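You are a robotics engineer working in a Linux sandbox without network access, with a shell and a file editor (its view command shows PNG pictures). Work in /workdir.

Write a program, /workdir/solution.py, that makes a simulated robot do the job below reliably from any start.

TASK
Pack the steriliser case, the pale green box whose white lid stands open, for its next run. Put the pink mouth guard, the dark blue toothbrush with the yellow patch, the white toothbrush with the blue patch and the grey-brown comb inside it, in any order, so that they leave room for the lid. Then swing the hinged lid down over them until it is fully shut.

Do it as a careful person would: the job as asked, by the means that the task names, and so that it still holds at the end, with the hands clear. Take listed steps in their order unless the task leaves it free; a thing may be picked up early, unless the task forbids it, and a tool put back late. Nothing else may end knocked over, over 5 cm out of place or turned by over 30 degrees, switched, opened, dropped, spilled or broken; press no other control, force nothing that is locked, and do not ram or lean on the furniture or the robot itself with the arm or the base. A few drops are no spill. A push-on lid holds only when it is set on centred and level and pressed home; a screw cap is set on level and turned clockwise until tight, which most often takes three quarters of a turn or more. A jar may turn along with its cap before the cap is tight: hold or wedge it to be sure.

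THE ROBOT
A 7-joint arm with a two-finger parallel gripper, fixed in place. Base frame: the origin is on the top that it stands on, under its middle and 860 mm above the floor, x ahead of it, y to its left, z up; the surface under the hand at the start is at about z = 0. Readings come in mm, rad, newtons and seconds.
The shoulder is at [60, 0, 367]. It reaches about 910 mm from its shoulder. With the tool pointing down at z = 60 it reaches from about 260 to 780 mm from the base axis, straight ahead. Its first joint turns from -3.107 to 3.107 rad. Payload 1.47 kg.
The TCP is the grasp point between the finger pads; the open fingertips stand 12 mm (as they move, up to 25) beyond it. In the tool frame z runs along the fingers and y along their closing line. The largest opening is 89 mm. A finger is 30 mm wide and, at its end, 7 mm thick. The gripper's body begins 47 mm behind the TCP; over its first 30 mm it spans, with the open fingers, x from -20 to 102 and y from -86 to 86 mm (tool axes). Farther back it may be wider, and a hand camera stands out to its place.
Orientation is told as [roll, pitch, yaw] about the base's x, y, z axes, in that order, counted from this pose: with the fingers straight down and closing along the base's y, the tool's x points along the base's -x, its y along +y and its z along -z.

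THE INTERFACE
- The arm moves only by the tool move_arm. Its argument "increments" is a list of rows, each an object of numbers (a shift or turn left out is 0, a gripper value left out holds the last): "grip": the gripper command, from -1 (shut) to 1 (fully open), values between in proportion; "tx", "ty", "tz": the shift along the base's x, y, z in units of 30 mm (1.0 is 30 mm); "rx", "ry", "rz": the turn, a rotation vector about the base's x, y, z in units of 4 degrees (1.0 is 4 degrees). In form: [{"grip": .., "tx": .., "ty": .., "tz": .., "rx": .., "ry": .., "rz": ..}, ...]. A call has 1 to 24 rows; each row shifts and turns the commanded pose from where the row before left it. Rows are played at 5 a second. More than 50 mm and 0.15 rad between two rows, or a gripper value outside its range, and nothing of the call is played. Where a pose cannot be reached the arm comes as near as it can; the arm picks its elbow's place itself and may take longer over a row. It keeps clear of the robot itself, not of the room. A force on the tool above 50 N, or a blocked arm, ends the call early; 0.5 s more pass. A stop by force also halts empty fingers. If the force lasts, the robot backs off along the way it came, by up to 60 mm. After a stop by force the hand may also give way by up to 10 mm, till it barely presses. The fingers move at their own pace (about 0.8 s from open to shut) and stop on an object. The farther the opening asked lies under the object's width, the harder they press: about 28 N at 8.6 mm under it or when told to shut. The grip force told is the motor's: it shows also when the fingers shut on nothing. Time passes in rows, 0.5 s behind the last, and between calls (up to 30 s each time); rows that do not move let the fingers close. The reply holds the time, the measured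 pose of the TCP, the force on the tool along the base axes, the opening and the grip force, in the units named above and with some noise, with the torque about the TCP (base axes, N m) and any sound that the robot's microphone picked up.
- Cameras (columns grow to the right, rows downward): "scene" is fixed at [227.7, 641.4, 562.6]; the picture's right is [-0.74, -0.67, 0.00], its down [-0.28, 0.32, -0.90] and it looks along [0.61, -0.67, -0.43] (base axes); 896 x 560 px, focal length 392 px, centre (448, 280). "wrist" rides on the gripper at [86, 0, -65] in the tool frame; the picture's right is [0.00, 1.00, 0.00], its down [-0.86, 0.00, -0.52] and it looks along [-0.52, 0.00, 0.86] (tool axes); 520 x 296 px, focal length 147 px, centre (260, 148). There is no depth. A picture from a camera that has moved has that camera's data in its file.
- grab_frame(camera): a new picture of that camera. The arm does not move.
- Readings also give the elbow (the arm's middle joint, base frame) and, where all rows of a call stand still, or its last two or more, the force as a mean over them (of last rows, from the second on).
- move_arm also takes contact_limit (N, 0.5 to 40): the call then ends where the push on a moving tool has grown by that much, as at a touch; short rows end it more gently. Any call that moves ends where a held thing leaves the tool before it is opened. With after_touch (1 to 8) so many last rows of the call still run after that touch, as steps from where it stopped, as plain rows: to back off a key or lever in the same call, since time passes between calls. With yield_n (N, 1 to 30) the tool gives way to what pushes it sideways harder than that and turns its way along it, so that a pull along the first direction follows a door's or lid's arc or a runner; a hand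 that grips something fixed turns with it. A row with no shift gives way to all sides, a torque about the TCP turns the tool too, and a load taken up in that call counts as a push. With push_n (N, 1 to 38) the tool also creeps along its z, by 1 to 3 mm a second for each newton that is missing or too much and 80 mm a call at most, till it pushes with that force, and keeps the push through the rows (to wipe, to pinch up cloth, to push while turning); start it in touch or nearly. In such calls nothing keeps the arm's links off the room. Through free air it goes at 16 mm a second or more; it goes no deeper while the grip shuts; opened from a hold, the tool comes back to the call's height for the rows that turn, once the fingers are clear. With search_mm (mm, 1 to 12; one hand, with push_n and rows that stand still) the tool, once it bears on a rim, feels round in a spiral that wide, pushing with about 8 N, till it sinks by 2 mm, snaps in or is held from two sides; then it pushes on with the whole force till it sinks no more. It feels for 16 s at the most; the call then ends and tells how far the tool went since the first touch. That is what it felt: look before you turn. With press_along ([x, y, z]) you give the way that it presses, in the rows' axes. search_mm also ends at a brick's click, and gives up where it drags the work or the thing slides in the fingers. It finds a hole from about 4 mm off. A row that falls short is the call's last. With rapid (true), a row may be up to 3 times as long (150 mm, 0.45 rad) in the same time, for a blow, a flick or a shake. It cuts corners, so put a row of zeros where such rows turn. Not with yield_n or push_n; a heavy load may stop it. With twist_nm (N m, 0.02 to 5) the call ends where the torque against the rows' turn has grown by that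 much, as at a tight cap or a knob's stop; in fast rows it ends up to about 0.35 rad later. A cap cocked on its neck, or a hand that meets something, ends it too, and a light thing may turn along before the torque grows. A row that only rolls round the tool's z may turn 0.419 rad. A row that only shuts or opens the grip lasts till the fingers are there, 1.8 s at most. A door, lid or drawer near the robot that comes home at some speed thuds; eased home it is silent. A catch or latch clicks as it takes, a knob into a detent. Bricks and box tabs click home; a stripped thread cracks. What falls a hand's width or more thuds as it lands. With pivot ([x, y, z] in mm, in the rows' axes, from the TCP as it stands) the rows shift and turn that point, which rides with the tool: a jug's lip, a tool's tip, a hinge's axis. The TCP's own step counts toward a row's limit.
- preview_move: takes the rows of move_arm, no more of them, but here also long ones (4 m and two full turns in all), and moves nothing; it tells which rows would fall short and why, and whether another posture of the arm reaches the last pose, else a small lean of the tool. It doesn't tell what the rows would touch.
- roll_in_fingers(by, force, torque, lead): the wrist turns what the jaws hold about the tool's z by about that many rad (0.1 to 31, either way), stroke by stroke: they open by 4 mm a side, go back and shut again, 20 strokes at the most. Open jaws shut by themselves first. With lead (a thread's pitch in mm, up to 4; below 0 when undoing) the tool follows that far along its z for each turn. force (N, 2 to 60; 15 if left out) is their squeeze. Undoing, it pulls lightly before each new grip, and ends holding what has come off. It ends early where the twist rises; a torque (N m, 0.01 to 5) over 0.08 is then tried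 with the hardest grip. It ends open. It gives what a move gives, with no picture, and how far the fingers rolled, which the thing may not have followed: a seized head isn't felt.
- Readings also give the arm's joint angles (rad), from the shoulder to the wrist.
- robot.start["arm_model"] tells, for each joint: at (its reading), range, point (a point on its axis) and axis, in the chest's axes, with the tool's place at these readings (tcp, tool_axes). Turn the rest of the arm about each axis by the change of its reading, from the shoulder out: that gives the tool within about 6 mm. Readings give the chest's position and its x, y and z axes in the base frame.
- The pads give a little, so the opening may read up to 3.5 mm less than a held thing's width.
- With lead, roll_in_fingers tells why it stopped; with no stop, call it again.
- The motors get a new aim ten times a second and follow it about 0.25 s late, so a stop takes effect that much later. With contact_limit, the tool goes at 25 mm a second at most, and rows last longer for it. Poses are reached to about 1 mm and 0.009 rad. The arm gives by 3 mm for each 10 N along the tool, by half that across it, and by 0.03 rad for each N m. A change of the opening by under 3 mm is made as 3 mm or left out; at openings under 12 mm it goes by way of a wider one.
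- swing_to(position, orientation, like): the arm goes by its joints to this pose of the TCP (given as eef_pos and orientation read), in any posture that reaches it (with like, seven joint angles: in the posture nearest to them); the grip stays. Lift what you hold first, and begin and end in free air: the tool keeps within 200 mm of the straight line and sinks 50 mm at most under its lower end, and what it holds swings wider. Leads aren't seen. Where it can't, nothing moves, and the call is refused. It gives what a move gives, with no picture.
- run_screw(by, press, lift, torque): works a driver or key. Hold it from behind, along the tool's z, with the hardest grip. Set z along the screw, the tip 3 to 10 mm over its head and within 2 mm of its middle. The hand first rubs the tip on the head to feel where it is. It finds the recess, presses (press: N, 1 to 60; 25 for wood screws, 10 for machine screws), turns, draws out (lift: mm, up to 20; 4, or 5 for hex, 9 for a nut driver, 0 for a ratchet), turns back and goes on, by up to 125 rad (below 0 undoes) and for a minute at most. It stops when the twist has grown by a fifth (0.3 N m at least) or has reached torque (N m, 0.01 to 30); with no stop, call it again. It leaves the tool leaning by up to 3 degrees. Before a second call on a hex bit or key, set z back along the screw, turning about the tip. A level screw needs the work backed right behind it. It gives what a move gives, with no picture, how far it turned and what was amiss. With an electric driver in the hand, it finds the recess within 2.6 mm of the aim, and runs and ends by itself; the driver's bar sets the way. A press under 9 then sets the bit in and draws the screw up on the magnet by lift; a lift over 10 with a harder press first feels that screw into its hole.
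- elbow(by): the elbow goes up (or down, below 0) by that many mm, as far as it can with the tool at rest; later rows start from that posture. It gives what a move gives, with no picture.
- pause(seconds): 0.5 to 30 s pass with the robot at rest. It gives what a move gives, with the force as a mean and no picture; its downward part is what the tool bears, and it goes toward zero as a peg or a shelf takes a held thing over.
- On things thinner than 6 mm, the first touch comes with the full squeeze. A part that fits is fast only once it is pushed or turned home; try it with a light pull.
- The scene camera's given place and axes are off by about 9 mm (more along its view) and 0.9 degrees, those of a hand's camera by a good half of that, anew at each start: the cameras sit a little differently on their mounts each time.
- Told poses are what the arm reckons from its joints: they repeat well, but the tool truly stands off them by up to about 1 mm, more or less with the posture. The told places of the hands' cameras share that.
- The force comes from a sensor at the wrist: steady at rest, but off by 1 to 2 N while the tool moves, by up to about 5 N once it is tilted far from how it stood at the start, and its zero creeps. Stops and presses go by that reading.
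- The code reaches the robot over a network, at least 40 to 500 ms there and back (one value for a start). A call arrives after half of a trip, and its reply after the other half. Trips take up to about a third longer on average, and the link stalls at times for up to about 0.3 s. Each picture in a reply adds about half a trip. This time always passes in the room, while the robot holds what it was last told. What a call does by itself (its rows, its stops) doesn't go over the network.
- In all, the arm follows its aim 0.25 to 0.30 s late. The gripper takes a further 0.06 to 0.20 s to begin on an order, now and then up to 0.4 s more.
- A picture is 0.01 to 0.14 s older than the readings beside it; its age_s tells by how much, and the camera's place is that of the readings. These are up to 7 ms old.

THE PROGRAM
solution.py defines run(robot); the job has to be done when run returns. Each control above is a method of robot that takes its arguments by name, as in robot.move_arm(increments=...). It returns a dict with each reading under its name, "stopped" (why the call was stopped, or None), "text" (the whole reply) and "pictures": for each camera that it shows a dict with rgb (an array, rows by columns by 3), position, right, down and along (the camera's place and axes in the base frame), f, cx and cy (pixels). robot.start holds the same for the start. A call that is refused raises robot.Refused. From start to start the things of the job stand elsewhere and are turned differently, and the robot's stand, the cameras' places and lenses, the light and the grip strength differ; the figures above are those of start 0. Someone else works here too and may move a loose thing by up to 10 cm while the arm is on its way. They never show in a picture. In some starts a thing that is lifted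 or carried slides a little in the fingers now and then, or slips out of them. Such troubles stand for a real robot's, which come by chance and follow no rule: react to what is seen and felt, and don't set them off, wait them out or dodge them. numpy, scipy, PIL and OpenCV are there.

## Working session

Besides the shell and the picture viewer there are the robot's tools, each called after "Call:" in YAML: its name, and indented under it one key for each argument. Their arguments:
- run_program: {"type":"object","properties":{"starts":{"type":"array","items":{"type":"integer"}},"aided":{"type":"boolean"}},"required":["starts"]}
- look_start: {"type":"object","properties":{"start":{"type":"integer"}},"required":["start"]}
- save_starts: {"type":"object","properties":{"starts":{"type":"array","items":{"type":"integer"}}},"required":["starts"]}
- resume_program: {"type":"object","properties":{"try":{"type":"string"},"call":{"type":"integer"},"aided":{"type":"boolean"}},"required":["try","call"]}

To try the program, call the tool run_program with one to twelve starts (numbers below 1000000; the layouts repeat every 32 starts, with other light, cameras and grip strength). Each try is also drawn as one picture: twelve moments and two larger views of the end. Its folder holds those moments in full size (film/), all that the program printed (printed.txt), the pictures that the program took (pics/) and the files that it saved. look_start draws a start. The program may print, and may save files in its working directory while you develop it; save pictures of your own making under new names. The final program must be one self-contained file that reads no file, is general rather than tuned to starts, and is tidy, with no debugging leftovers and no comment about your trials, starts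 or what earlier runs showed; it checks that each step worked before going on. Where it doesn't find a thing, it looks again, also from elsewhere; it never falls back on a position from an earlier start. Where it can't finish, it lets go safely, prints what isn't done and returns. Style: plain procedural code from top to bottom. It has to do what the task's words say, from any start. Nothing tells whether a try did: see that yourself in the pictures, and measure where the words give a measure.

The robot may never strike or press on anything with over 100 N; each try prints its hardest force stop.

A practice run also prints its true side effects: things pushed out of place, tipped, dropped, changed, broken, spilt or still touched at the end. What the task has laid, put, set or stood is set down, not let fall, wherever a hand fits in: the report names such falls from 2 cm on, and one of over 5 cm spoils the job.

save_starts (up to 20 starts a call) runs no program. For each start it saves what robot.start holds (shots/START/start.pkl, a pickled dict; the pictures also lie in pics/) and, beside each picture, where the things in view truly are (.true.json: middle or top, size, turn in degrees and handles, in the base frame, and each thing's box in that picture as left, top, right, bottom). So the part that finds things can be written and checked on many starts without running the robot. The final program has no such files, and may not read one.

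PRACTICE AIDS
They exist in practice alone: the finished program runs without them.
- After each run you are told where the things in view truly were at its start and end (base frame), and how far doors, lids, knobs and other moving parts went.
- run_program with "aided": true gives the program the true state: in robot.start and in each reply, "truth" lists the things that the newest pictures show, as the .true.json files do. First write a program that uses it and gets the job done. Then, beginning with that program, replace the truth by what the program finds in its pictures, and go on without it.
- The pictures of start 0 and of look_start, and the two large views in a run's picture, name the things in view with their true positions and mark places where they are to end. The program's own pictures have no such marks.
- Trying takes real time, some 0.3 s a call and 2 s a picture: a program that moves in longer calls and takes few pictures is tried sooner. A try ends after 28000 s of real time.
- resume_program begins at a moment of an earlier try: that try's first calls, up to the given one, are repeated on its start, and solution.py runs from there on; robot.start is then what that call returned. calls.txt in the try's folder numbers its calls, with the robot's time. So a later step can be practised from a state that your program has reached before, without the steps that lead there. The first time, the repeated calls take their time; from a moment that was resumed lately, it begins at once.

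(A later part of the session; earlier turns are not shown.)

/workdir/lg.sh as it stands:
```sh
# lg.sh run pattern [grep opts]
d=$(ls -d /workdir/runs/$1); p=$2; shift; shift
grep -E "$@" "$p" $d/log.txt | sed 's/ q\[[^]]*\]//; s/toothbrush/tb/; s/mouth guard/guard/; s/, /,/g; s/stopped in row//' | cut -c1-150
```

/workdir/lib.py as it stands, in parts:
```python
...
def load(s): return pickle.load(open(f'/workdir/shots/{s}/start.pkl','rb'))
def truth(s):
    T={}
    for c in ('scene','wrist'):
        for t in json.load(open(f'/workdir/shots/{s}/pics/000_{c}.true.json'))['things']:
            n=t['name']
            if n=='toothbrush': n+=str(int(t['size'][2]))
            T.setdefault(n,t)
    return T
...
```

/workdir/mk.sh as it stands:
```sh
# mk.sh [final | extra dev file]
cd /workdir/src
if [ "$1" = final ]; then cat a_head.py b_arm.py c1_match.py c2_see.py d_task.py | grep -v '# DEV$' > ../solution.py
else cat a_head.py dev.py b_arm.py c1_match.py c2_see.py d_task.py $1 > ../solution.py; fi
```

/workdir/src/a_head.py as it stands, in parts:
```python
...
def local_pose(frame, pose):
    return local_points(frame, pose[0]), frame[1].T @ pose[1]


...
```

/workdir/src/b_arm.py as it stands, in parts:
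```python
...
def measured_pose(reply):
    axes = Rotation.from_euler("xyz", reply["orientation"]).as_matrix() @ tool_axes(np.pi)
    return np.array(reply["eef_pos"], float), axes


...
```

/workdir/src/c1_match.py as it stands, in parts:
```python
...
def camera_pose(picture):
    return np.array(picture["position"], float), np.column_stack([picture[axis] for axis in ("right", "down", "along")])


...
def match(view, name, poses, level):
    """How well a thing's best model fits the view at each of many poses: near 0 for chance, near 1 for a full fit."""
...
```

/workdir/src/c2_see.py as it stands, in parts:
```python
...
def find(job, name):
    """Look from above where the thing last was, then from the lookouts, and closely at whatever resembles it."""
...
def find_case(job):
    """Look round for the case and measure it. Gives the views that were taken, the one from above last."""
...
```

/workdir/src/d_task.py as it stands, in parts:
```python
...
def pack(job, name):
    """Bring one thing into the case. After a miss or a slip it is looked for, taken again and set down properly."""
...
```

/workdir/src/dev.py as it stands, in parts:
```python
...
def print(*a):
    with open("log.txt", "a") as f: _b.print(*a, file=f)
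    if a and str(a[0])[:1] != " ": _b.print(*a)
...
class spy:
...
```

Call:
run_program:
  starts: [4,5,6,30]
  aided: true

```text
start 4: the program ran to its end; ended at 717 s after 342 calls; force stops 0; side effects: toothbrush blue was dropped, not set down; toothbrush white was dropped, not set down; comb was dropped, not set down; toothbrush was let fall 10 cm into its place; toothbrush was let fall 7 cm into its place; comb was let fall 8 cm into its place; picture: runs/020_start4/film.png
truly, at the start (base frame, mm): mouth guard middle [264.0, 92.0, 6.0], turned 153.0 degrees; UV steriliser middle [474.0, -206.0, 35.0], turned -117.0 degrees; toothbrush middle [492.0, -49.0, 6.0], turned -92.0 degrees; toothbrush middle [459.0, 13.0, 6.0], turned -92.0 degrees; comb middle [654.0, 53.0, 3.0], turned 5.0 degrees; UV steriliser lid middle [547.0, -244.0, 145.0], turned to 100.1 degrees (shut 0.0, open 105.0); UV steriliser start button middle [394.0, -216.0, 35.0], slid to -0.0 (shut 0.0, open 3.0)
truly, at the end (base frame, mm): UV steriliser middle [478.0, -207.0, 35.0], turned -118.0 degrees; UV steriliser lid middle [472.0, -204.0, 76.0], turned to -0.0 degrees (shut 0.0, open 105.0); UV steriliser start button middle [397.0, -216.0, 35.0], slid to -0.0 (shut 0.0, open 3.0); UV steriliser cord middle [539.0, -275.0, 32.0]; UV steriliser plug middle [549.0, -307.0, 22.0], turned -180.0 degrees; gold ring middle [620.0, -190.0, 3.0], turned 180.0 degrees; red gel nail stand middle [250.0, -230.0, 13.0], turned 180.0 degrees; brass hoop middle [610.0, -280.0, 3.0], turned 180.0 degrees; ultrasonic bath start button middle [715.0, -333.0, 55.0], slid to -0.0 (shut 0.0, open 3.0); silver bangle middle [710.0, -250.0, 4.0], turned 180.0 degrees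; teal gel nail stand middle [150.0, -180.0, 13.0], turned 180.0 degrees; nail lamp start button middle [180.0, -440.0, 94.0], slid to -0.0 (shut 0.0, open 3.0); water jug middle [790.0, -120.0, 73.0], turned 70.0 degrees; ultrasonic bath lid middle [750.0, -423.0, 114.0], turned to -0.0 degrees (shut 0.0, open 105.0); nail lamp middle [180.0, -438.0, 46.0], turned 180.0 degrees; ultrasonic bath middle [750.0, -419.0, 55.0], turned 180.0 degrees
truly, parts that move: UV steriliser lid turns from 0 (shut) to 105 (open) degrees: 100.1 at the start, -0 to 105 on the way, -0 at the end; UV steriliser start button slides from 0 (shut) to 3 (open) mm: -0 at the start, -0 to -0 on the way, -0 at the end; ultrasonic bath lid turns from 0 (shut) to 105 (open) degrees: -0 at the start, -0 to -0 on the way, -0 at the end; nail lamp start button slides from 0 (shut) to 3 (open) mm: -0 at the start, -0 to -0 on the way, -0 at the end; ultrasonic bath start button slides from 0 (shut) to 3 (open) mm: -0 at the start, -0 to -0 on the way, -0 at the end; nail drawer slides from 0 (shut) to 400 (open) mm: 0 at the start, 0 to 0 on the way, 0 at the end
The blue toothbrush slipped out of the fingers.
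The case is packed and its lid is shut.

start 5: the program ran to its end; ended at 1117 s after 449 calls; force stops 0; side effects: toothbrush blue was dropped, not set down; comb was dropped, not set down; toothbrush was let fall 5 cm into its place; comb was let fall 8 cm into its place; picture: runs/020_start5/film.png
truly, at the start (base frame, mm): mouth guard middle [226.0, -191.0, 6.0], turned 60.0 degrees; UV steriliser middle [191.0, -505.0, 35.0], turned -140.0 degrees; toothbrush middle [384.0, -454.0, 6.0], turned -137.0 degrees; toothbrush middle [405.0, -386.0, 6.0], turned -137.0 degrees; comb middle [611.0, -481.0, 3.0], turned -114.0 degrees; UV steriliser lid middle [245.0, -568.0, 145.0], turned to 100.1 degrees (shut 0.0, open 105.0)
truly, at the end (base frame, mm): UV steriliser middle [201.0, -518.0, 35.0], turned -140.0 degrees; UV steriliser lid middle [197.0, -513.0, 76.0], turned to -0.0 degrees (shut 0.0, open 105.0); UV steriliser start button middle [124.0, -496.0, 35.0], slid to -0.0 (shut 0.0, open 3.0); UV steriliser cord middle [267.0, -592.0, 35.0]; UV steriliser plug middle [205.0, -624.0, 22.0], turned 131.0 degrees; red gel nail stand middle [57.0, -381.0, 13.0], turned 141.0 degrees; teal gel nail stand middle [49.0, -304.0, 13.0], turned 135.0 degrees; brass hoop middle [304.0, -700.0, 3.0], turned 135.0 degrees; nail lamp middle [-112.0, -508.0, 46.0], turned 135.0 degrees; gold ring middle [375.0, -643.0, 3.0], turned 135.0 degrees; nail polish bottle middle [-71.0, -311.0, 36.0], turned 135.0 degrees; nail polish bottle middle [-42.0, -255.0, 36.0], turned 155.0 degrees; ultrasonic bath start button middle [341.0, -812.0, 55.0], slid to -0.0 (shut 0.0, open 3.0); silver bangle middle [396.0, -750.0, 4.0], turned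 135.0 degrees
truly, parts that move: UV steriliser lid turns from 0 (shut) to 105 (open) degrees: 100.1 at the start, -0 to 105 on the way, -0 at the end; UV steriliser start button slides from 0 (shut) to 3 (open) mm: -0 at the start, -0 to -0 on the way, -0 at the end; ultrasonic bath start button slides from 0 (shut) to 3 (open) mm: -0 at the start, -0 to -0 on the way, -0 at the end; nail drawer slides from 0 (shut) to 400 (open) mm: 0 at the start, 0 to 0 on the way, 0 at the end; ultrasonic bath lid turns from 0 (shut) to 105 (open) degrees: -0 at the start, -0 to -0 on the way, -0 at the end; nail lamp start button slides from 0 (shut) to 3 (open) mm: -0 at the start, -0 to -0 on the way, -0 at the end; wax warmer dial turns from 0 (shut) to 240 (open) degrees: 0 at the start, 0 to 0 on the way, 0 at the end; battery drawer slides from 0 (shut) to 400 (open) mm: 0 at the start, 0 to 0 on the way, 0 at the end
The case is packed and its lid is shut.

start 6: the program ran to its end; ended at 1628 s after 668 calls; force stops 0; side effects: toothbrush blue was dropped, not set down; comb was dropped, not set down; toothbrush was let fall 6 cm into its place; comb was let fall 8 cm into its place; picture: runs/020_start6/film.png
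truly, at the start (base frame, mm): mouth guard middle [191.0, -79.0, 6.0], turned 174.0 degrees; UV steriliser middle [396.0, -274.0, 38.0], turned 70.0 degrees; toothbrush middle [443.0, -49.0, 6.0], turned -92.0 degrees; toothbrush middle [409.0, 14.0, 6.0], turned -92.0 degrees; comb middle [585.0, 90.0, 3.0], turned -145.0 degrees; UV steriliser lid middle [318.0, -243.0, 148.0], turned to 100.7 degrees (shut 0.0, open 105.0); sun lotion bottle middle [305.0, -550.0, 681.0], turned -173.0 degrees; make-up remover bottle middle [390.0, -550.0, 674.0], turned -180.0 degrees; nail lamp start button middle [130.0, -440.0, 94.0], slid to -0.0 (shut 0.0, open 3.0); sonic fluid bottle middle [475.0, -550.0, 666.0], turned 173.0 degrees; face wash bottle middle [30.0, -550.0, 659.0], turned -180.0 degrees; nail lamp middle [130.0, -438.0, 46.0], turned -180.0 degrees; UV steriliser plug middle [350.0, -466.0, 22.0], turned -180.0 degrees; UV steriliser cord middle [355.0, -341.0, 19.0]; nail lamp plug middle [80.0, -614.0, 130.0], turned -180.0 degrees; foot bath bottle middle [560.0, -550.0, 681.0], turned -173.0 degrees
truly, at the end (base frame, mm): UV steriliser middle [395.0, -273.0, 38.0], turned 71.0 degrees; UV steriliser lid middle [401.0, -275.0, 79.0], turned to -0.0 degrees (shut 0.0, open 105.0); UV steriliser cord middle [355.0, -342.0, 19.0]; brass hoop middle [560.0, -280.0, 3.0], turned -180.0 degrees; UV steriliser plug middle [350.0, -465.0, 21.0], turned 179.0 degrees; gold ring middle [570.0, -190.0, 3.0], turned -180.0 degrees; ultrasonic bath start button middle [665.0, -333.0, 55.0], slid to -0.0 (shut 0.0, open 3.0); ultrasonic bath lid middle [700.0, -423.0, 114.0], turned to -0.0 degrees (shut 0.0, open 105.0); silver bangle middle [660.0,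 -250.0, 4.0], turned 180.0 degrees; red gel nail stand middle [200.0, -230.0, 13.0], turned -180.0 degrees; ultrasonic bath middle [700.0, -419.0, 55.0], turned -180.0 degrees; nail lamp start button middle [130.0, -440.0, 94.0], slid to -0.0 (shut 0.0, open 3.0); water jug middle [740.0, -120.0, 73.0], turned 70.0 degrees; nail lamp middle [130.0, -438.0, 46.0], turned -180.0 degrees; ultrasonic bath plug middle [650.0, -614.0, 130.0], turned -180.0 degrees; teal gel nail stand middle [100.0, -180.0, 13.0], turned -180.0 degrees
truly, parts that move: UV steriliser lid turns from 0 (shut) to 105 (open) degrees: 100.7 at the start, -0 to 101.7 on the way, -0 at the end; nail lamp start button slides from 0 (shut) to 3 (open) mm: -0 at the start, -0 to -0 on the way, -0 at the end; ultrasonic bath start button slides from 0 (shut) to 3 (open) mm: -0 at the start, -0 to -0 on the way, -0 at the end; ultrasonic bath lid turns from 0 (shut) to 105 (open) degrees: -0 at the start, -0 to -0 on the way, -0 at the end; nail drawer slides from 0 (shut) to 400 (open) mm: 0 at the start, 0 to 0 on the way, 0 at the end; UV steriliser start button slides from 0 (shut) to 3 (open) mm: -0 at the start, -0 to -0 on the way, -0 at the end; wax warmer dial turns from 0 (shut) to 240 (open) degrees: 0 at the start, 0 to 0 on the way, 0 at the end; battery charger switch turns from 0 (shut) to 20 (open) degrees: 0 at the start, 0 to 0 on the way, 0 at the end
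The case is packed and its lid is shut.

start 30: the program ran to its end; ended at 970 s after 472 calls; force stops 0; side effects: toothbrush white was dropped, not set down; comb was dropped, not set down; toothbrush was let fall 9 cm into its place; comb was let fall 6 cm into its place; picture: runs/020_start30/film.png
truly, at the start (base frame, mm): mouth guard middle [128.0, -168.0, 6.0], turned 51.0 degrees; UV steriliser middle [177.0, -438.0, 35.0], turned 113.0 degrees; toothbrush middle [314.0, -383.0, 6.0], turned -137.0 degrees; toothbrush middle [334.0, -315.0, 6.0], turned -137.0 degrees; comb middle [475.0, -322.0, 3.0], turned 33.0 degrees; UV steriliser lid middle [101.0, -471.0, 145.0], turned to 100.1 degrees (shut 0.0, open 105.0); gold ring middle [304.0, -573.0, 3.0], turned 135.0 degrees
truly, at the end (base frame, mm): UV steriliser middle [174.0, -441.0, 35.0], turned 112.0 degrees; UV steriliser lid middle [180.0, -438.0, 76.0], turned to -0.0 degrees (shut 0.0, open 105.0); gold ring middle [304.0, -573.0, 3.0], turned 135.0 degrees; UV steriliser cord middle [37.0, -521.0, 17.0]; brass hoop middle [233.0, -629.0, 3.0], turned 135.0 degrees; red gel nail stand middle [14.0, -339.0, 13.0], turned 135.0 degrees; silver bangle middle [325.0, -679.0, 4.0], turned 135.0 degrees; water jug middle [474.0, -643.0, 73.0], turned 25.0 degrees; teal gel nail stand middle [-21.0, -233.0, 13.0], turned 135.0 degrees; UV steriliser plug middle [-50.0, -616.0, 22.0], turned 137.0 degrees; nail lamp start button middle [-184.0, -438.0, 94.0], slid to -0.0 (shut 0.0, open 3.0); ultrasonic bath lid middle [231.0, -829.0, 114.0], turned to -0.0 degrees (shut 0.0, open 105.0)
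truly, parts that move: UV steriliser lid turns from 0 (shut) to 105 (open) degrees: 100.1 at the start, -0 to 105 on the way, -0 at the end; ultrasonic bath start button slides from 0 (shut) to 3 (open) mm: -0 at the start, -0 to -0 on the way, -0 at the end; nail lamp start button slides from 0 (shut) to 3 (open) mm: -0 at the start, -0 to -0 on the way, -0 at the end; ultrasonic bath lid turns from 0 (shut) to 105 (open) degrees: -0 at the start, -0 to -0 on the way, -0 at the end; UV steriliser start button slides from 0 (shut) to 3 (open) mm: -0 at the start, -0 to -0 on the way, -0 at the end; wax warmer dial turns from 0 (shut) to 240 (open) degrees: 0 at the start, 0 to 0 on the way, 0 at the end
The case is packed and its lid is shut.
```

```bash
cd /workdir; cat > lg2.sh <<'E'
# compact story of a run
d=$(ls -d /workdir/runs/$1)
awk '/^  grasp /{g=$0; next} /see#.*(near|lost|laid)/{s=$0; if ($0 ~ /laid/) print; next} /^   t[0-9]+ (grasp|drag) /{ if (g!="") {print s; print g; g=""}; match($0,/p\[[^]]*\]/); p=substr($0,RSTART,RLENGTH); sub(/.*, /,"",p); sub(/\]/,"",p); match($0,/w[0-9.]+ F/); w=substr($0,RSTART,RLENGTH-4); l=l" z"p w ($0~/TOUCH/?"T":"") ($0~/STOP/?"S":""); next} { if (l!="") {print "   " l; l=""} } /DROP|RETRY|height|slipped|no grasp|lid top|Not done|Stopped/{print}' $d/log.txt | sed 's/toothbrush/tb/; s/mouth guard/guard/; s/, /,/g; s/\.0\b//g; s/ twist.*//' | cut -c1-130
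E
sh lg2.sh 020_start4 | head -110
```

```text
  see#3 near: comb 0.16 [653,54,3] [4,0,0] err [-1,1,0] t0
  grasp comb ([0,0],0,0,0,0,128) -6
    z26w46 z26w36 z24w36T z24w36T z25w30 z64w30
  DROP comb [ 24. -13. 103.]
  RETRY comb
  see#8 near: comb 0.27 [452,-223,21] [53,0,0] err [-1,0,0] t0
  grasp comb ([0,0],0,0,0,3,3) 26.5
    z68w41 z58w41T z52w41T z45w41 z45w35 z44w35T z44w35T z44w30 z85w30
  height 0.8
  see#10 laid: comb 0.19 [465,-205,21] [63,0,0] err [-2,1,0] t0
  see#13 near: blue tb 0.30 [488,-53,6] [0,0,0] err [-4,-4,0] t90
  grasp blue tb ([42,0],0,0,-8,-12,10) 16.9
    z31w28 z31w17 z29w17T z29w17T z29w10 z58w0S
The blue tb slipped out of the fingers.
    z58w27 z70w27
  RETRY blue tb
  see#17 near: blue tb 0.33 [500,-52,11] [1,0,0] err [5,-3,5] t90
  grasp blue tb ([27,0],0,0,-32,-7,15) 18.2
    z55w27 z47w27T z42w27T z31w27T z32w27 z32w18 z31w18T z30w18T z30w10 z71w10
  DROP blue tb [  3. -34. 122.]
  RETRY blue tb
  no grasp blue tb 0
  RETRY blue tb
  no grasp blue tb 0
  RETRY blue tb
  no grasp blue tb 0
  RETRY blue tb
  no grasp blue tb 0
  RETRY blue tb
  no grasp blue tb 0
  RETRY blue tb
  no grasp blue tb 0
  RETRY blue tb
  see#34 near: white tb 0.04 [458,12,6] [1,0,0] err [-1,-1,0] t90
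  grasp white tb ([12,0],0,0,0,0,18) -6
    z26w27 z26w17 z25w17T z25w17T z25w11 z66w11
  DROP white tb [ -6. -15. 106.]
  RETRY white tb
  see#39 near: white tb 0.23 [465,-204,24] [59,0,0] err [-6,1,-9] t93
  grasp white tb ([12,0],0,0,0,0,7) 27.4
    z67w22 z50w22 z49w22T z49w22T z49w17 z49w17T z49w17T z49w11 z83w11
  height 0.1
  see#41 laid: white tb 0.47 [459,-193,24] [62,0,0] err [-2,-2,-7] t90
  see#43 near: guard 0.20 [261,90,6] [153,0,0] err [2,3,0] t0
  grasp guard ([0,-21],90,3,0,0,52) 0
    z22w76 z22w65 z20w65 z21w60 z61w60
  DROP guard [-14. -28. 104.]
  RETRY guard
  no grasp guard 0
  see#48 near: guard 0.19 [461,-176,24] [-117,0,0] err [0,0,-9] t8
  grasp guard ('drag',[17,-10,0],[21,-12],0,6,10,4) 47.5
    z73w0 z65w0T z65w0T z66w0 z93w0
  see#50 near: guard 0.42 [479,-186,24] [-103,0,0] err [0,-1,-9] t8
  grasp guard ([1,-14],75,0,16,0,13) 20.9
    z67w70 z50w70T z50w70T z51w65 z51w65T z51w65T z53w59 z82w59
  height 4.5
  see#52 laid: guard 0.48 [458,-223,25] [109,0,0] err [1,-1,-12] t5
  lid top 80.73193584641359
```

```bash
cd /workdir && for s in 5 6 30; do echo == $s; sh lg2.sh 020_start$s | grep -v RETRY | uniq | awk '/DROP/{d=1} d{print} /laid/{d=0}' | sed 's/^ *//; s/near: //' | head -75; done; sh lg.sh 020_start4 "lost: blue" | sed -n 2,3p
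```

```text
== 5
DROP comb [ -1. -88. 118.]
see#7 comb -0.05 [140,-421,3] [61,0,0] err [8,-1,-6] t154
grasp comb ('drag',[-19,23,0],[0,0],180,12,0,18) 1.7
z46w0 z45w0T z45w0T z75w0
no grasp comb 0
see#11 comb -0.07 [142,-422,3] [61,0,0] err [9,-4,-6] t154
grasp comb ('drag',[-15,42,0],[0,0],180,12,0,12) 1.4
z46w0 z46w0T z45w0T z75w0
no grasp comb 0
see#21 comb -0.06 [394,-369,3] [-45,0,0] err [140,226,-6] t155
grasp comb ('drag',[-19,23,0],[0,0],0,0,0,13) 4.4
z47w0 z42w0T z42w0T z31w0 z60w0
no grasp comb 0
see#29 comb 0.11 [139,-430,3] [50,0,0] err [1,-1,0] t180
grasp comb ('drag',[-15,42,0],[20,0],180,18,0,17) 10.9
z45w0 z34w0T z34w0T z34w0 z61w0
see#31 blue tb 0.26 [380,-455,6] [-43,0,0] err [-2,-3,0] t90
grasp blue tb ([27,0],0,0,0,-3,13) -1.3
z27w27 z27w18 z26w18T z26w18T z26w10 z66w10
DROP blue tb [ 11. -12. 108.]
no grasp blue tb 0
see#35 blue tb 0.03 [157,-494,25] [-142,0,0] err [1,3,1] t90
grasp blue tb ('drag',[19,-23,0],[-8,0],0,6,10,6) 17.9
z72w0 z56w0 z55w0T z55w0T z55w0 z85w0
see#38 blue tb 0.11 [174,-507,25] [-140,0,0] err [-3,-2,1] t90
grasp blue tb ([12,0],0,0,0,-3,8) 2.6
z68w23 z68w22T z66w22T z66w22T z85w23
see#41 blue tb 0.31 [172,-509,25] [40,0,0] err [1,2,1] t90
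grasp blue tb ([-8,0],0,0,0,3,8) 5.9
z68w22 z52w22 z45w22 z45w18 z44w18T z44w18T z44w18T z44w11 z84w11
height -2.9
see#45 laid: blue tb 0.46 [223,-538,25] [-139,0,0] err [-2,1,1] t90
DROP white tb [ 15. -73. 106.]
see#51 white tb 0.29 [125,-451,6] [-158,0,0] err [1,0,-3] t91
grasp white tb ([42,0],0,3,32,-7,11) 19.2
z55w28 z40w28 z31w28 z31w17 z30w17T z31w17T z30w10 z70w10
height 0.7
see#53 laid: white tb 0.27 [205,-525,24] [-141,0,0] err [3,1,0] t90
DROP guard [ 17. -87. 103.]
see#63 guard 0.36 [107,-449,6] [-60,0,0] err [1,2,-4] t11
grasp guard ([-21,-12],75,0,8,-12,32) 18.7
z54w30 z49w30T z49w30T z70w30
see#66 guard 0.39 [106,-450,6] [-61,0,0] err [1,0,-4] t11
grasp guard ([-21,-12],75,0,32,-3,27) 19.3
z54w31 z41w31T z41w31T z41w21 z36w21T z36w21T z36w11 z70w11
height 3.5
see#68 laid: guard 0.41 [187,-535,24] [-26,0,0] err [5,-1,-8] t14
== 6
DROP comb [-12. -28. 103.]
see#22 blue tb 0.27 [442,-54,6] [-1,0,0] err [0,-5,0] t90
grasp blue tb ([-8,0],0,0,8,0,35) -0.2
z28w28 z28w18 z27w18T z27w18T z27w11 z66w11
DROP blue tb [ -2. -39. 108.]
see#27 blue tb 0.40 [390,-273,27] [74,0,0] err [2,-1,0] t88
grasp blue tb ([-8,0],0,0,16,3,6) 28.9
z74w22 z57w23T z50w23 z50w18 z50w18T z50w18T z50w11 z90w11
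height 0.9
see#29 laid: blue tb 0.41 [387,-270,26] [71,0,0] err [5,-1,-3] t90
DROP white tb [ 10. -41. 103.]
see#37 white tb 0.13 [405,-266,26] [-106,0,0] err [-4,4,0] t91
grasp white tb ([12,0],0,0,0,0,8) 29.1
z68w22 z52w22T z52w22T z52w17 z51w17T z50w17T z50w11 z85w11
height 2.5
see#39 laid: white tb 0.35 [408,-277,26] [-111,0,0] err [1,3,0] t91
DROP guard [ -5. -40. 106.]
see#49 guard 0.02 [350,-295,26] [120,0,0] err [0,2,-7] t164
grasp guard ('drag',[28,-10,0],[-21,-12],0,0,0,11) 14.6
z73w0 z71w0T z71w0T z68w0 z97w0
no grasp comb 0
lid top 81.89547663322708
== 30
DROP comb [ 17. -14. 103.]
see#7 comb 0.05 [186,-416,23] [-74,0,0] err [-1,1,2] t0
grasp comb ('drag',[-10,-17,0],[0,0],180,0,0,12) -3.7
z66w0 z49w0 z48w0T z48w0T z48w0 z77w0
see#9 comb 0.25 [176,-433,23] [-73,0,0] err [-2,0,2] t0
grasp comb ([-20,0],0,0,0,-3,3) 27.8
z69w41 z52w41 z46w41 z46w36 z44w36 z44w30 z86w30
height 0.5
see#11 laid: comb 0.17 [184,-437,22] [-67,0,0] err [-1,0,1] t0
DROP blue tb [ -5. -81. 106.]
no grasp blue tb 0
see#19 blue tb 0.14 [256,-410,6] [-65,0,0] err [-1,-3,0] t90
grasp blue tb ('drag',[42,15,0],[-8,0],0,0,10,10) 4.6
z53w0 z36w0 z36w0T z36w0T z25w0 z53w0
no grasp blue tb 0
see#23 blue tb 0.30 [262,-411,6] [-68,0,0] err [2,-2,0] t90
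grasp blue tb ('drag',[42,15,0],[12,0],0,-6,5,13) 5.6
z52w0 z35w0T z35w0T z26w0 z54w0
no grasp blue tb 0
see#27 blue tb 0.03 [260,-411,6] [-66,0,0] err [1,-3,0] t90
grasp blue tb ('drag',[42,15,0],[-8,0],0,-18,5,11) 11.9
z50w0 z34w0T z34w0T z28w0 z56w0
no grasp blue tb 0
see#31 blue tb 0.13 [261,-411,6] [-68,0,0] err [2,-1,0] t90
grasp blue tb ('drag',[42,15,0],[-8,0],20,-6,10,12) 12.9
z51w0 z35w0T z35w0T z26w0 z55w0
see#33 white tb 0.18 [332,-315,6] [-45,0,0] err [-1,-2,0] t90
grasp white tb ([12,0],0,0,0,0,60) -5.9
z26w27 z26w18 z26w18T z26w18T z25w11 z65w11
DROP white tb [-21. -17. 103.]
no grasp white tb 0
see#38 white tb -0.02 [277,-467,6] [-78,0,0] err [35,53,-18] t90
grasp white tb ('drag',[-30,0,0],[-8,0],180,6,5,9) 11.2
z71w0 z53w0 z53w0T z53w0T z50w0 z79w0
no grasp white tb 0
see#44 white tb -0.02 [279,-472,6] [-78,0,0] err [41,53,-18] t90
grasp white tb ('drag',[-19,-7,0],[-8,0],180,6,0,12) 3.3
z72w0 z54w0 z53w0T z53w0T z50w0 z80w0
no grasp white tb 0
see#48 white tb -0.01 [212,-447,25] [-90,0,0] err [4,-8,1] t90
grasp white tb ('drag',[-28,-10,0],[-8,0],0,6,10,6) 16.7
z72w0 z56w0 z55w0T z55w0T z53w0 z82w0
see#63 white tb 0.01 [206,-440,25] [123,0,0] err [10,1,-1] t90
grasp white tb ('drag',[-19,-7,0],[-8,0],200,0,10,14) 9.5
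z72w0 z54w0 z54w0T z54w0T z53w0 z82w0
see#65 guard 0.24 [126,-165,6] [51,0,0] err [1,4,0] t0
grasp guard ([3,-8],60,3,-16,0,15) 9.9
z26w74 z26w64 z23w64T z23w64 z25w58 z65w58
DROP guard [-23. -86. 103.]
see#70 guard 0.33 [299,-395,6] [160,0,0] err [4,3,0] t0
grasp guard ([3,-8],60,3,0,0,26) -4.3
z45w75 z29w75 z22w75 z22w65 z20w65T z20w65 z22w57 z61w57
height 12.6
see#72 laid: guard 0.39 [170,-415,24] [157,0,0] err [2,-1,-9] t9
  see#19 lost: blue tb 0.15 [458,-209,96] [60,-18,1] err [28,-24,67] t90
  see#21 lost: blue tb 0.12 [451,-209,87] [63,-10,0] err [13,-18,62] t90
```

```bash
cd /workdir; grep -l "left the tool" runs/00[89]_*/log.txt; grep -A3 "left the tool" runs/008_start5/log.txt | cut -c1-110; awk '$2>33 && $2<50' runs/008_start5/calls.txt | tr '\n' ';'
```

```text
runs/008_start10/log.txt
runs/008_start7/log.txt
runs/009_start33/log.txt
runs/009_start34/log.txt
runs/009_start38/log.txt
runs/009_start43/log.txt
runs/009_start57/log.txt
16 33.5 s move_arm;17 35.4 s move_arm;18 42.7 s move_arm;19 45.5 s move_arm;20 45.9 s grab_frame;21 47.4 s move_arm;
```

```bash
cd /workdir && grep -A3 "left the tool" runs/008_start10/log.txt runs/008_start7/log.txt | sed 's/ F\[.*//; s/runs.008_//; s/log.txt//' | cut -c1-110; awk '$2>30 && $2<50' runs/008_start10/calls.txt | tr '\n' ';'; echo;  awk '$2>30 && $2<50' runs/008_start7/calls.txt | tr '\n' ';'; cat > t1.py <<'E'
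from lib import *
for k in (7,10):
    T=truth(k); print(k,[(t['centre'],t.get('yaw')) for t in T.values() if t['name']=='UV steriliser'])
E
./py t1.py
```

```text
start10/:   t35 carry comb p[401, 244, 185] e42.9 w0.0
start10/-  RETRY comb
start10/-   t36 lost comb p[401, 243, 262] e0.4 w88.7
start10/-  grasp blue toothbrush (array([57.,  0.]), 15, 0, -8, 0) 26.3 twist 16
--
start10/:   t123 carry mouth guard p[211, 200, 182] e170.3 w0.0
start10/-  RETRY mouth guard
start10/-   t124 lost mouth guard p[211, 200, 263] e0.9 w88.7
start10/-  grasp mouth guard (array([ -0.95565746, -13.62418632]), 105, 0, -16, 0) 6.8 twist -29
--
start7/:   t38 carry comb p[146, -503, 150] e0.8 w0.0
start7/-  RETRY comb
start7/-   t39 lost comb p[146, -503, 263] e0.8 w88.8
start7/-  grasp blue toothbrush (array([12.,  0.]), 0, 0, 0, 0) 0.2 twist 11
--
start7/:   t135 grasp mouth guard p[104, -207, 64] e0.8 w0.0
start7/-   t137 grasp mouth guard p[104, -208, 64] e0.4 w76.5
start7/-   t139 grasp mouth guard p[104, -214, 109] e0.3 w76.5
start7/-  RETRY mouth guard
18 34.7 s move_arm;19 35.8 s move_arm;20 36.0 s grab_frame;21 36.4 s grab_frame;22 37.8 s preview_move;23 40.3 s move_arm;24 40.5 s grab_frame;25 42.0 s move_arm;26 45.0 s move_arm;27 46.5 s move_arm;28 48.3 s move_arm;
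17 31.0 s move_arm;18 37.9 s move_arm;19 39.4 s move_arm;20 39.7 s grab_frame;21 40.2 s grab_frame;22 41.1 s preview_move;23 44.4 s move_arm;24 44.7 s grab_frame;25 46.4 s move_arm;26 49.1 s move_arm;7 [([121.0, -487.0, 35.0], 87.0)]
10 [([409.0, 192.0, 35.0], -127.0)]
```

```bash
cd /workdir && cat > t1.py <<'E'
import pickle, zlib, base64
s=pickle.load(open('shots/7/start.pkl','rb')); s['pictures'].pop('scene',None); s.pop('truth',None)
open('src/x_res.py','w').write('''
import zlib, base64
def run(robot):
    start = _pk.loads(zlib.decompress(base64.b64decode(%r))); now = robot.start
    robot = spy(robot); robot.start = start
    job = {"robot": robot, "reply": now, "aim": measured_pose(now), "shoulder": np.add(start["chest position"], start["arm_model"]["point"][1]),
        "mount": local_pose(measured_pose(start), camera_pose(start["pictures"]["wrist"])), "camera": (0., np.zeros(3)), "case": None, "held": None, "seen": {}, "margin": {}, "handled": set(), "laid": set(), "failed": []}
    robot.job = job
    find_case(job); job["handled"].add("comb"); job["seen"]["comb"] = job["case"]["pose"]
    find(job, "comb"); print(pack(job, "comb"))
''' % base64.b64encode(zlib.compress(pickle.dumps(s))).decode())
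E
./py t1.py; sh mk.sh x_res.py
```

```text
(no output)
```

Call:
resume_program:
  try: "008_start7"
  call: 19
  aided: true

```text
start 7: the program ran to its end; ended at 109 s after 36 calls; force stops 0; side effects: comb was dropped, not set down; comb was let fall 9 cm into its place; picture: runs/021_start7/film.png
truly, at the start (base frame, mm): mouth guard middle [97.0, -187.0, 6.0], turned 20.0 degrees; UV steriliser middle [121.0, -487.0, 35.0], turned 87.0 degrees; toothbrush middle [314.0, -383.0, 6.0], turned -137.0 degrees; toothbrush middle [334.0, -315.0, 6.0], turned -137.0 degrees; comb middle [389.0, -199.0, 3.0], turned -31.0 degrees; UV steriliser lid middle [38.0, -483.0, 145.0], turned to 100.1 degrees (shut 0.0, open 105.0)
truly, at the end (base frame, mm): mouth guard middle [97.0, -187.0, 6.0], turned 20.0 degrees; UV steriliser middle [121.0, -487.0, 35.0], turned 87.0 degrees; toothbrush middle [314.0, -383.0, 6.0], turned -137.0 degrees; toothbrush middle [334.0, -315.0, 6.0], turned -137.0 degrees; comb middle [129.0, -487.0, 21.0], turned -93.0 degrees; UV steriliser lid middle [32.0, -483.0, 143.0], turned to 104.9 degrees (shut 0.0, open 105.0); UV steriliser cord middle [26.0, -539.0, 14.0]; brass hoop middle [233.0, -629.0, 3.0], turned 135.0 degrees; red gel nail stand middle [14.0, -339.0, 13.0], turned 135.0 degrees; UV steriliser plug middle [-49.0, -615.0, 22.0], turned 135.0 degrees; gold ring middle [304.0, -573.0, 3.0], turned 135.0 degrees; nail lamp start button middle [-184.0, -438.0, 94.0], slid to -0.0 (shut 0.0, open 3.0); silver bangle middle [325.0, -679.0, 4.0], turned 135.0 degrees; ultrasonic bath lid middle [231.0, -829.0, 114.0], turned to -0.0 degrees (shut 0.0, open 105.0); nail lamp middle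 [-182.0, -437.0, 46.0], turned 135.0 degrees; teal gel nail stand middle [-21.0, -233.0, 13.0], turned 135.0 degrees
truly, parts that move: UV steriliser lid turns from 0 (shut) to 105 (open) degrees: 100.1 at the start, 100.1 to 104.9 on the way, 104.9 at the end; UV steriliser start button slides from 0 (shut) to 3 (open) mm: -0 at the start, -0 to -0 on the way, -0 at the end; ultrasonic bath start button slides from 0 (shut) to 3 (open) mm: -0 at the start, -0 to -0 on the way, -0 at the end; nail lamp start button slides from 0 (shut) to 3 (open) mm: -0 at the start, -0 to -0 on the way, -0 at the end; ultrasonic bath lid turns from 0 (shut) to 105 (open) degrees: -0 at the start, -0 to -0 on the way, -0 at the end
True
```

```bash
cd /workdir && sh lg2.sh 021_start7 | head -40
```

```text
  see#3 near: comb 0.27 [133,-500,23] [100,0,0] err [-1,0,2] t180
  grasp comb ([20,0],0,3,8,0,3) 22.6
    z69w40 z62w40T z53w40T z52w40T z52w35 z44w35T z44w35 z44w30 z85w30
  height 6.1
  see#5 laid: comb 0.16 [129,-485,21] [85,0,0] err [2,0,0] t180
```

```bash
cd /workdir; sh lg2.sh 020_start5 | tail -12;  sh lg2.sh 020_start30 | tail -22; sh lg.sh 020_start5 "lost: comb" | head -5; sh lg.sh 020_start6 "lost: comb" | head -3
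```

```text
  RETRY guard
  see#66 near: guard 0.39 [106,-450,6] [-61,0,0] err [1,0,-4] t11
  grasp guard ([-21,-12],75,0,32,-3,27) 19.3
    z54w31 z41w31T z41w31T z41w21 z36w21T z36w21T z36w11 z70w11
  height 3.5
  see#68 laid: guard 0.41 [187,-535,24] [-26,0,0] err [5,-1,-8] t14
  see#71 near: comb 0.23 [122,-392,3] [52,0,0] err [-2,0,0] t180
  grasp comb ([0,0],0,3,0,0,11) -4.9
    z49w45 z32w45 z26w45 z26w36 z25w36T z25w36T z25w29 z64w29
  height 23.3
  see#73 laid: comb -0.04 [252,-504,21] [24,0,0] err [49,-52,0] t180
  lid top 79.4975104267734
    z72w0 z54w0 z54w0T z54w0T z53w0 z82w0
  see#65 near: guard 0.24 [126,-165,6] [51,0,0] err [1,4,0] t0
  grasp guard ([3,-8],60,3,-16,0,15) 9.9
    z26w74 z26w64 z23w64T z23w64 z25w58 z65w58
  DROP guard [-23. -86. 103.]
  RETRY guard
  see#70 near: guard 0.33 [299,-395,6] [160,0,0] err [4,3,0] t0
  grasp guard ([3,-8],60,3,0,0,26) -4.3
    z45w75 z29w75 z22w75 z22w65 z20w65T z20w65 z22w57 z61w57
  height 12.6
  see#72 laid: guard 0.39 [170,-415,24] [157,0,0] err [2,-1,-9] t9
  no grasp blue tb 0
  RETRY blue tb
  see#75 near: blue tb 0.41 [273,-406,6] [-64,0,0] err [3,-4,0] t90
  grasp blue tb ('drag',[28,10,0],[12,0],20,0,0,12) 4.5
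    z53w0 z36w0 z36w0T z36w0T z32w0 z62w0
  see#77 near: blue tb 0.34 [275,-405,6] [-66,0,0] err [2,-4,0] t90
  grasp blue tb ([12,0],0,0,0,-12,3) 26.8
    z51w27 z36w27 z28w27T z29w27 z28w18 z28w18T z28w18T z28w11 z68w11
  height 15.8
  see#79 laid: blue tb 0.37 [161,-449,25] [-64,0,0] err [-1,-3,-4] t90
  lid top 80.08426780820639
  see#5 lost: comb 0.03 [138,-428,3] [60,0,0] err [1,-2,-6] t154
  see#8 lost: comb 0.03 [139,-430,3] [60,0,0] err [0,-4,-6] t154
  see#10 lost: comb 0.03 [139,-430,3] [60,0,0] err [0,-4,-6] t154
  see#12 lost: comb 0.03 [138,-430,3] [59,0,0] err [1,-3,-6] t155
  see#19 lost: comb 0.10 [135,-427,3] [54,0,0] err [2,1,-6] t155
  see#5 lost: comb -0.06 [462,-65,3] [180,0,0] err [-32,-231,-21] t1
  see#6 lost: comb -0.06 [465,-243,81] [-112,5,0] err [-67,13,52] t1
  see#7 lost: comb -0.03 [406,-316,73] [76,0,0] err [-25,18,49] t1
```

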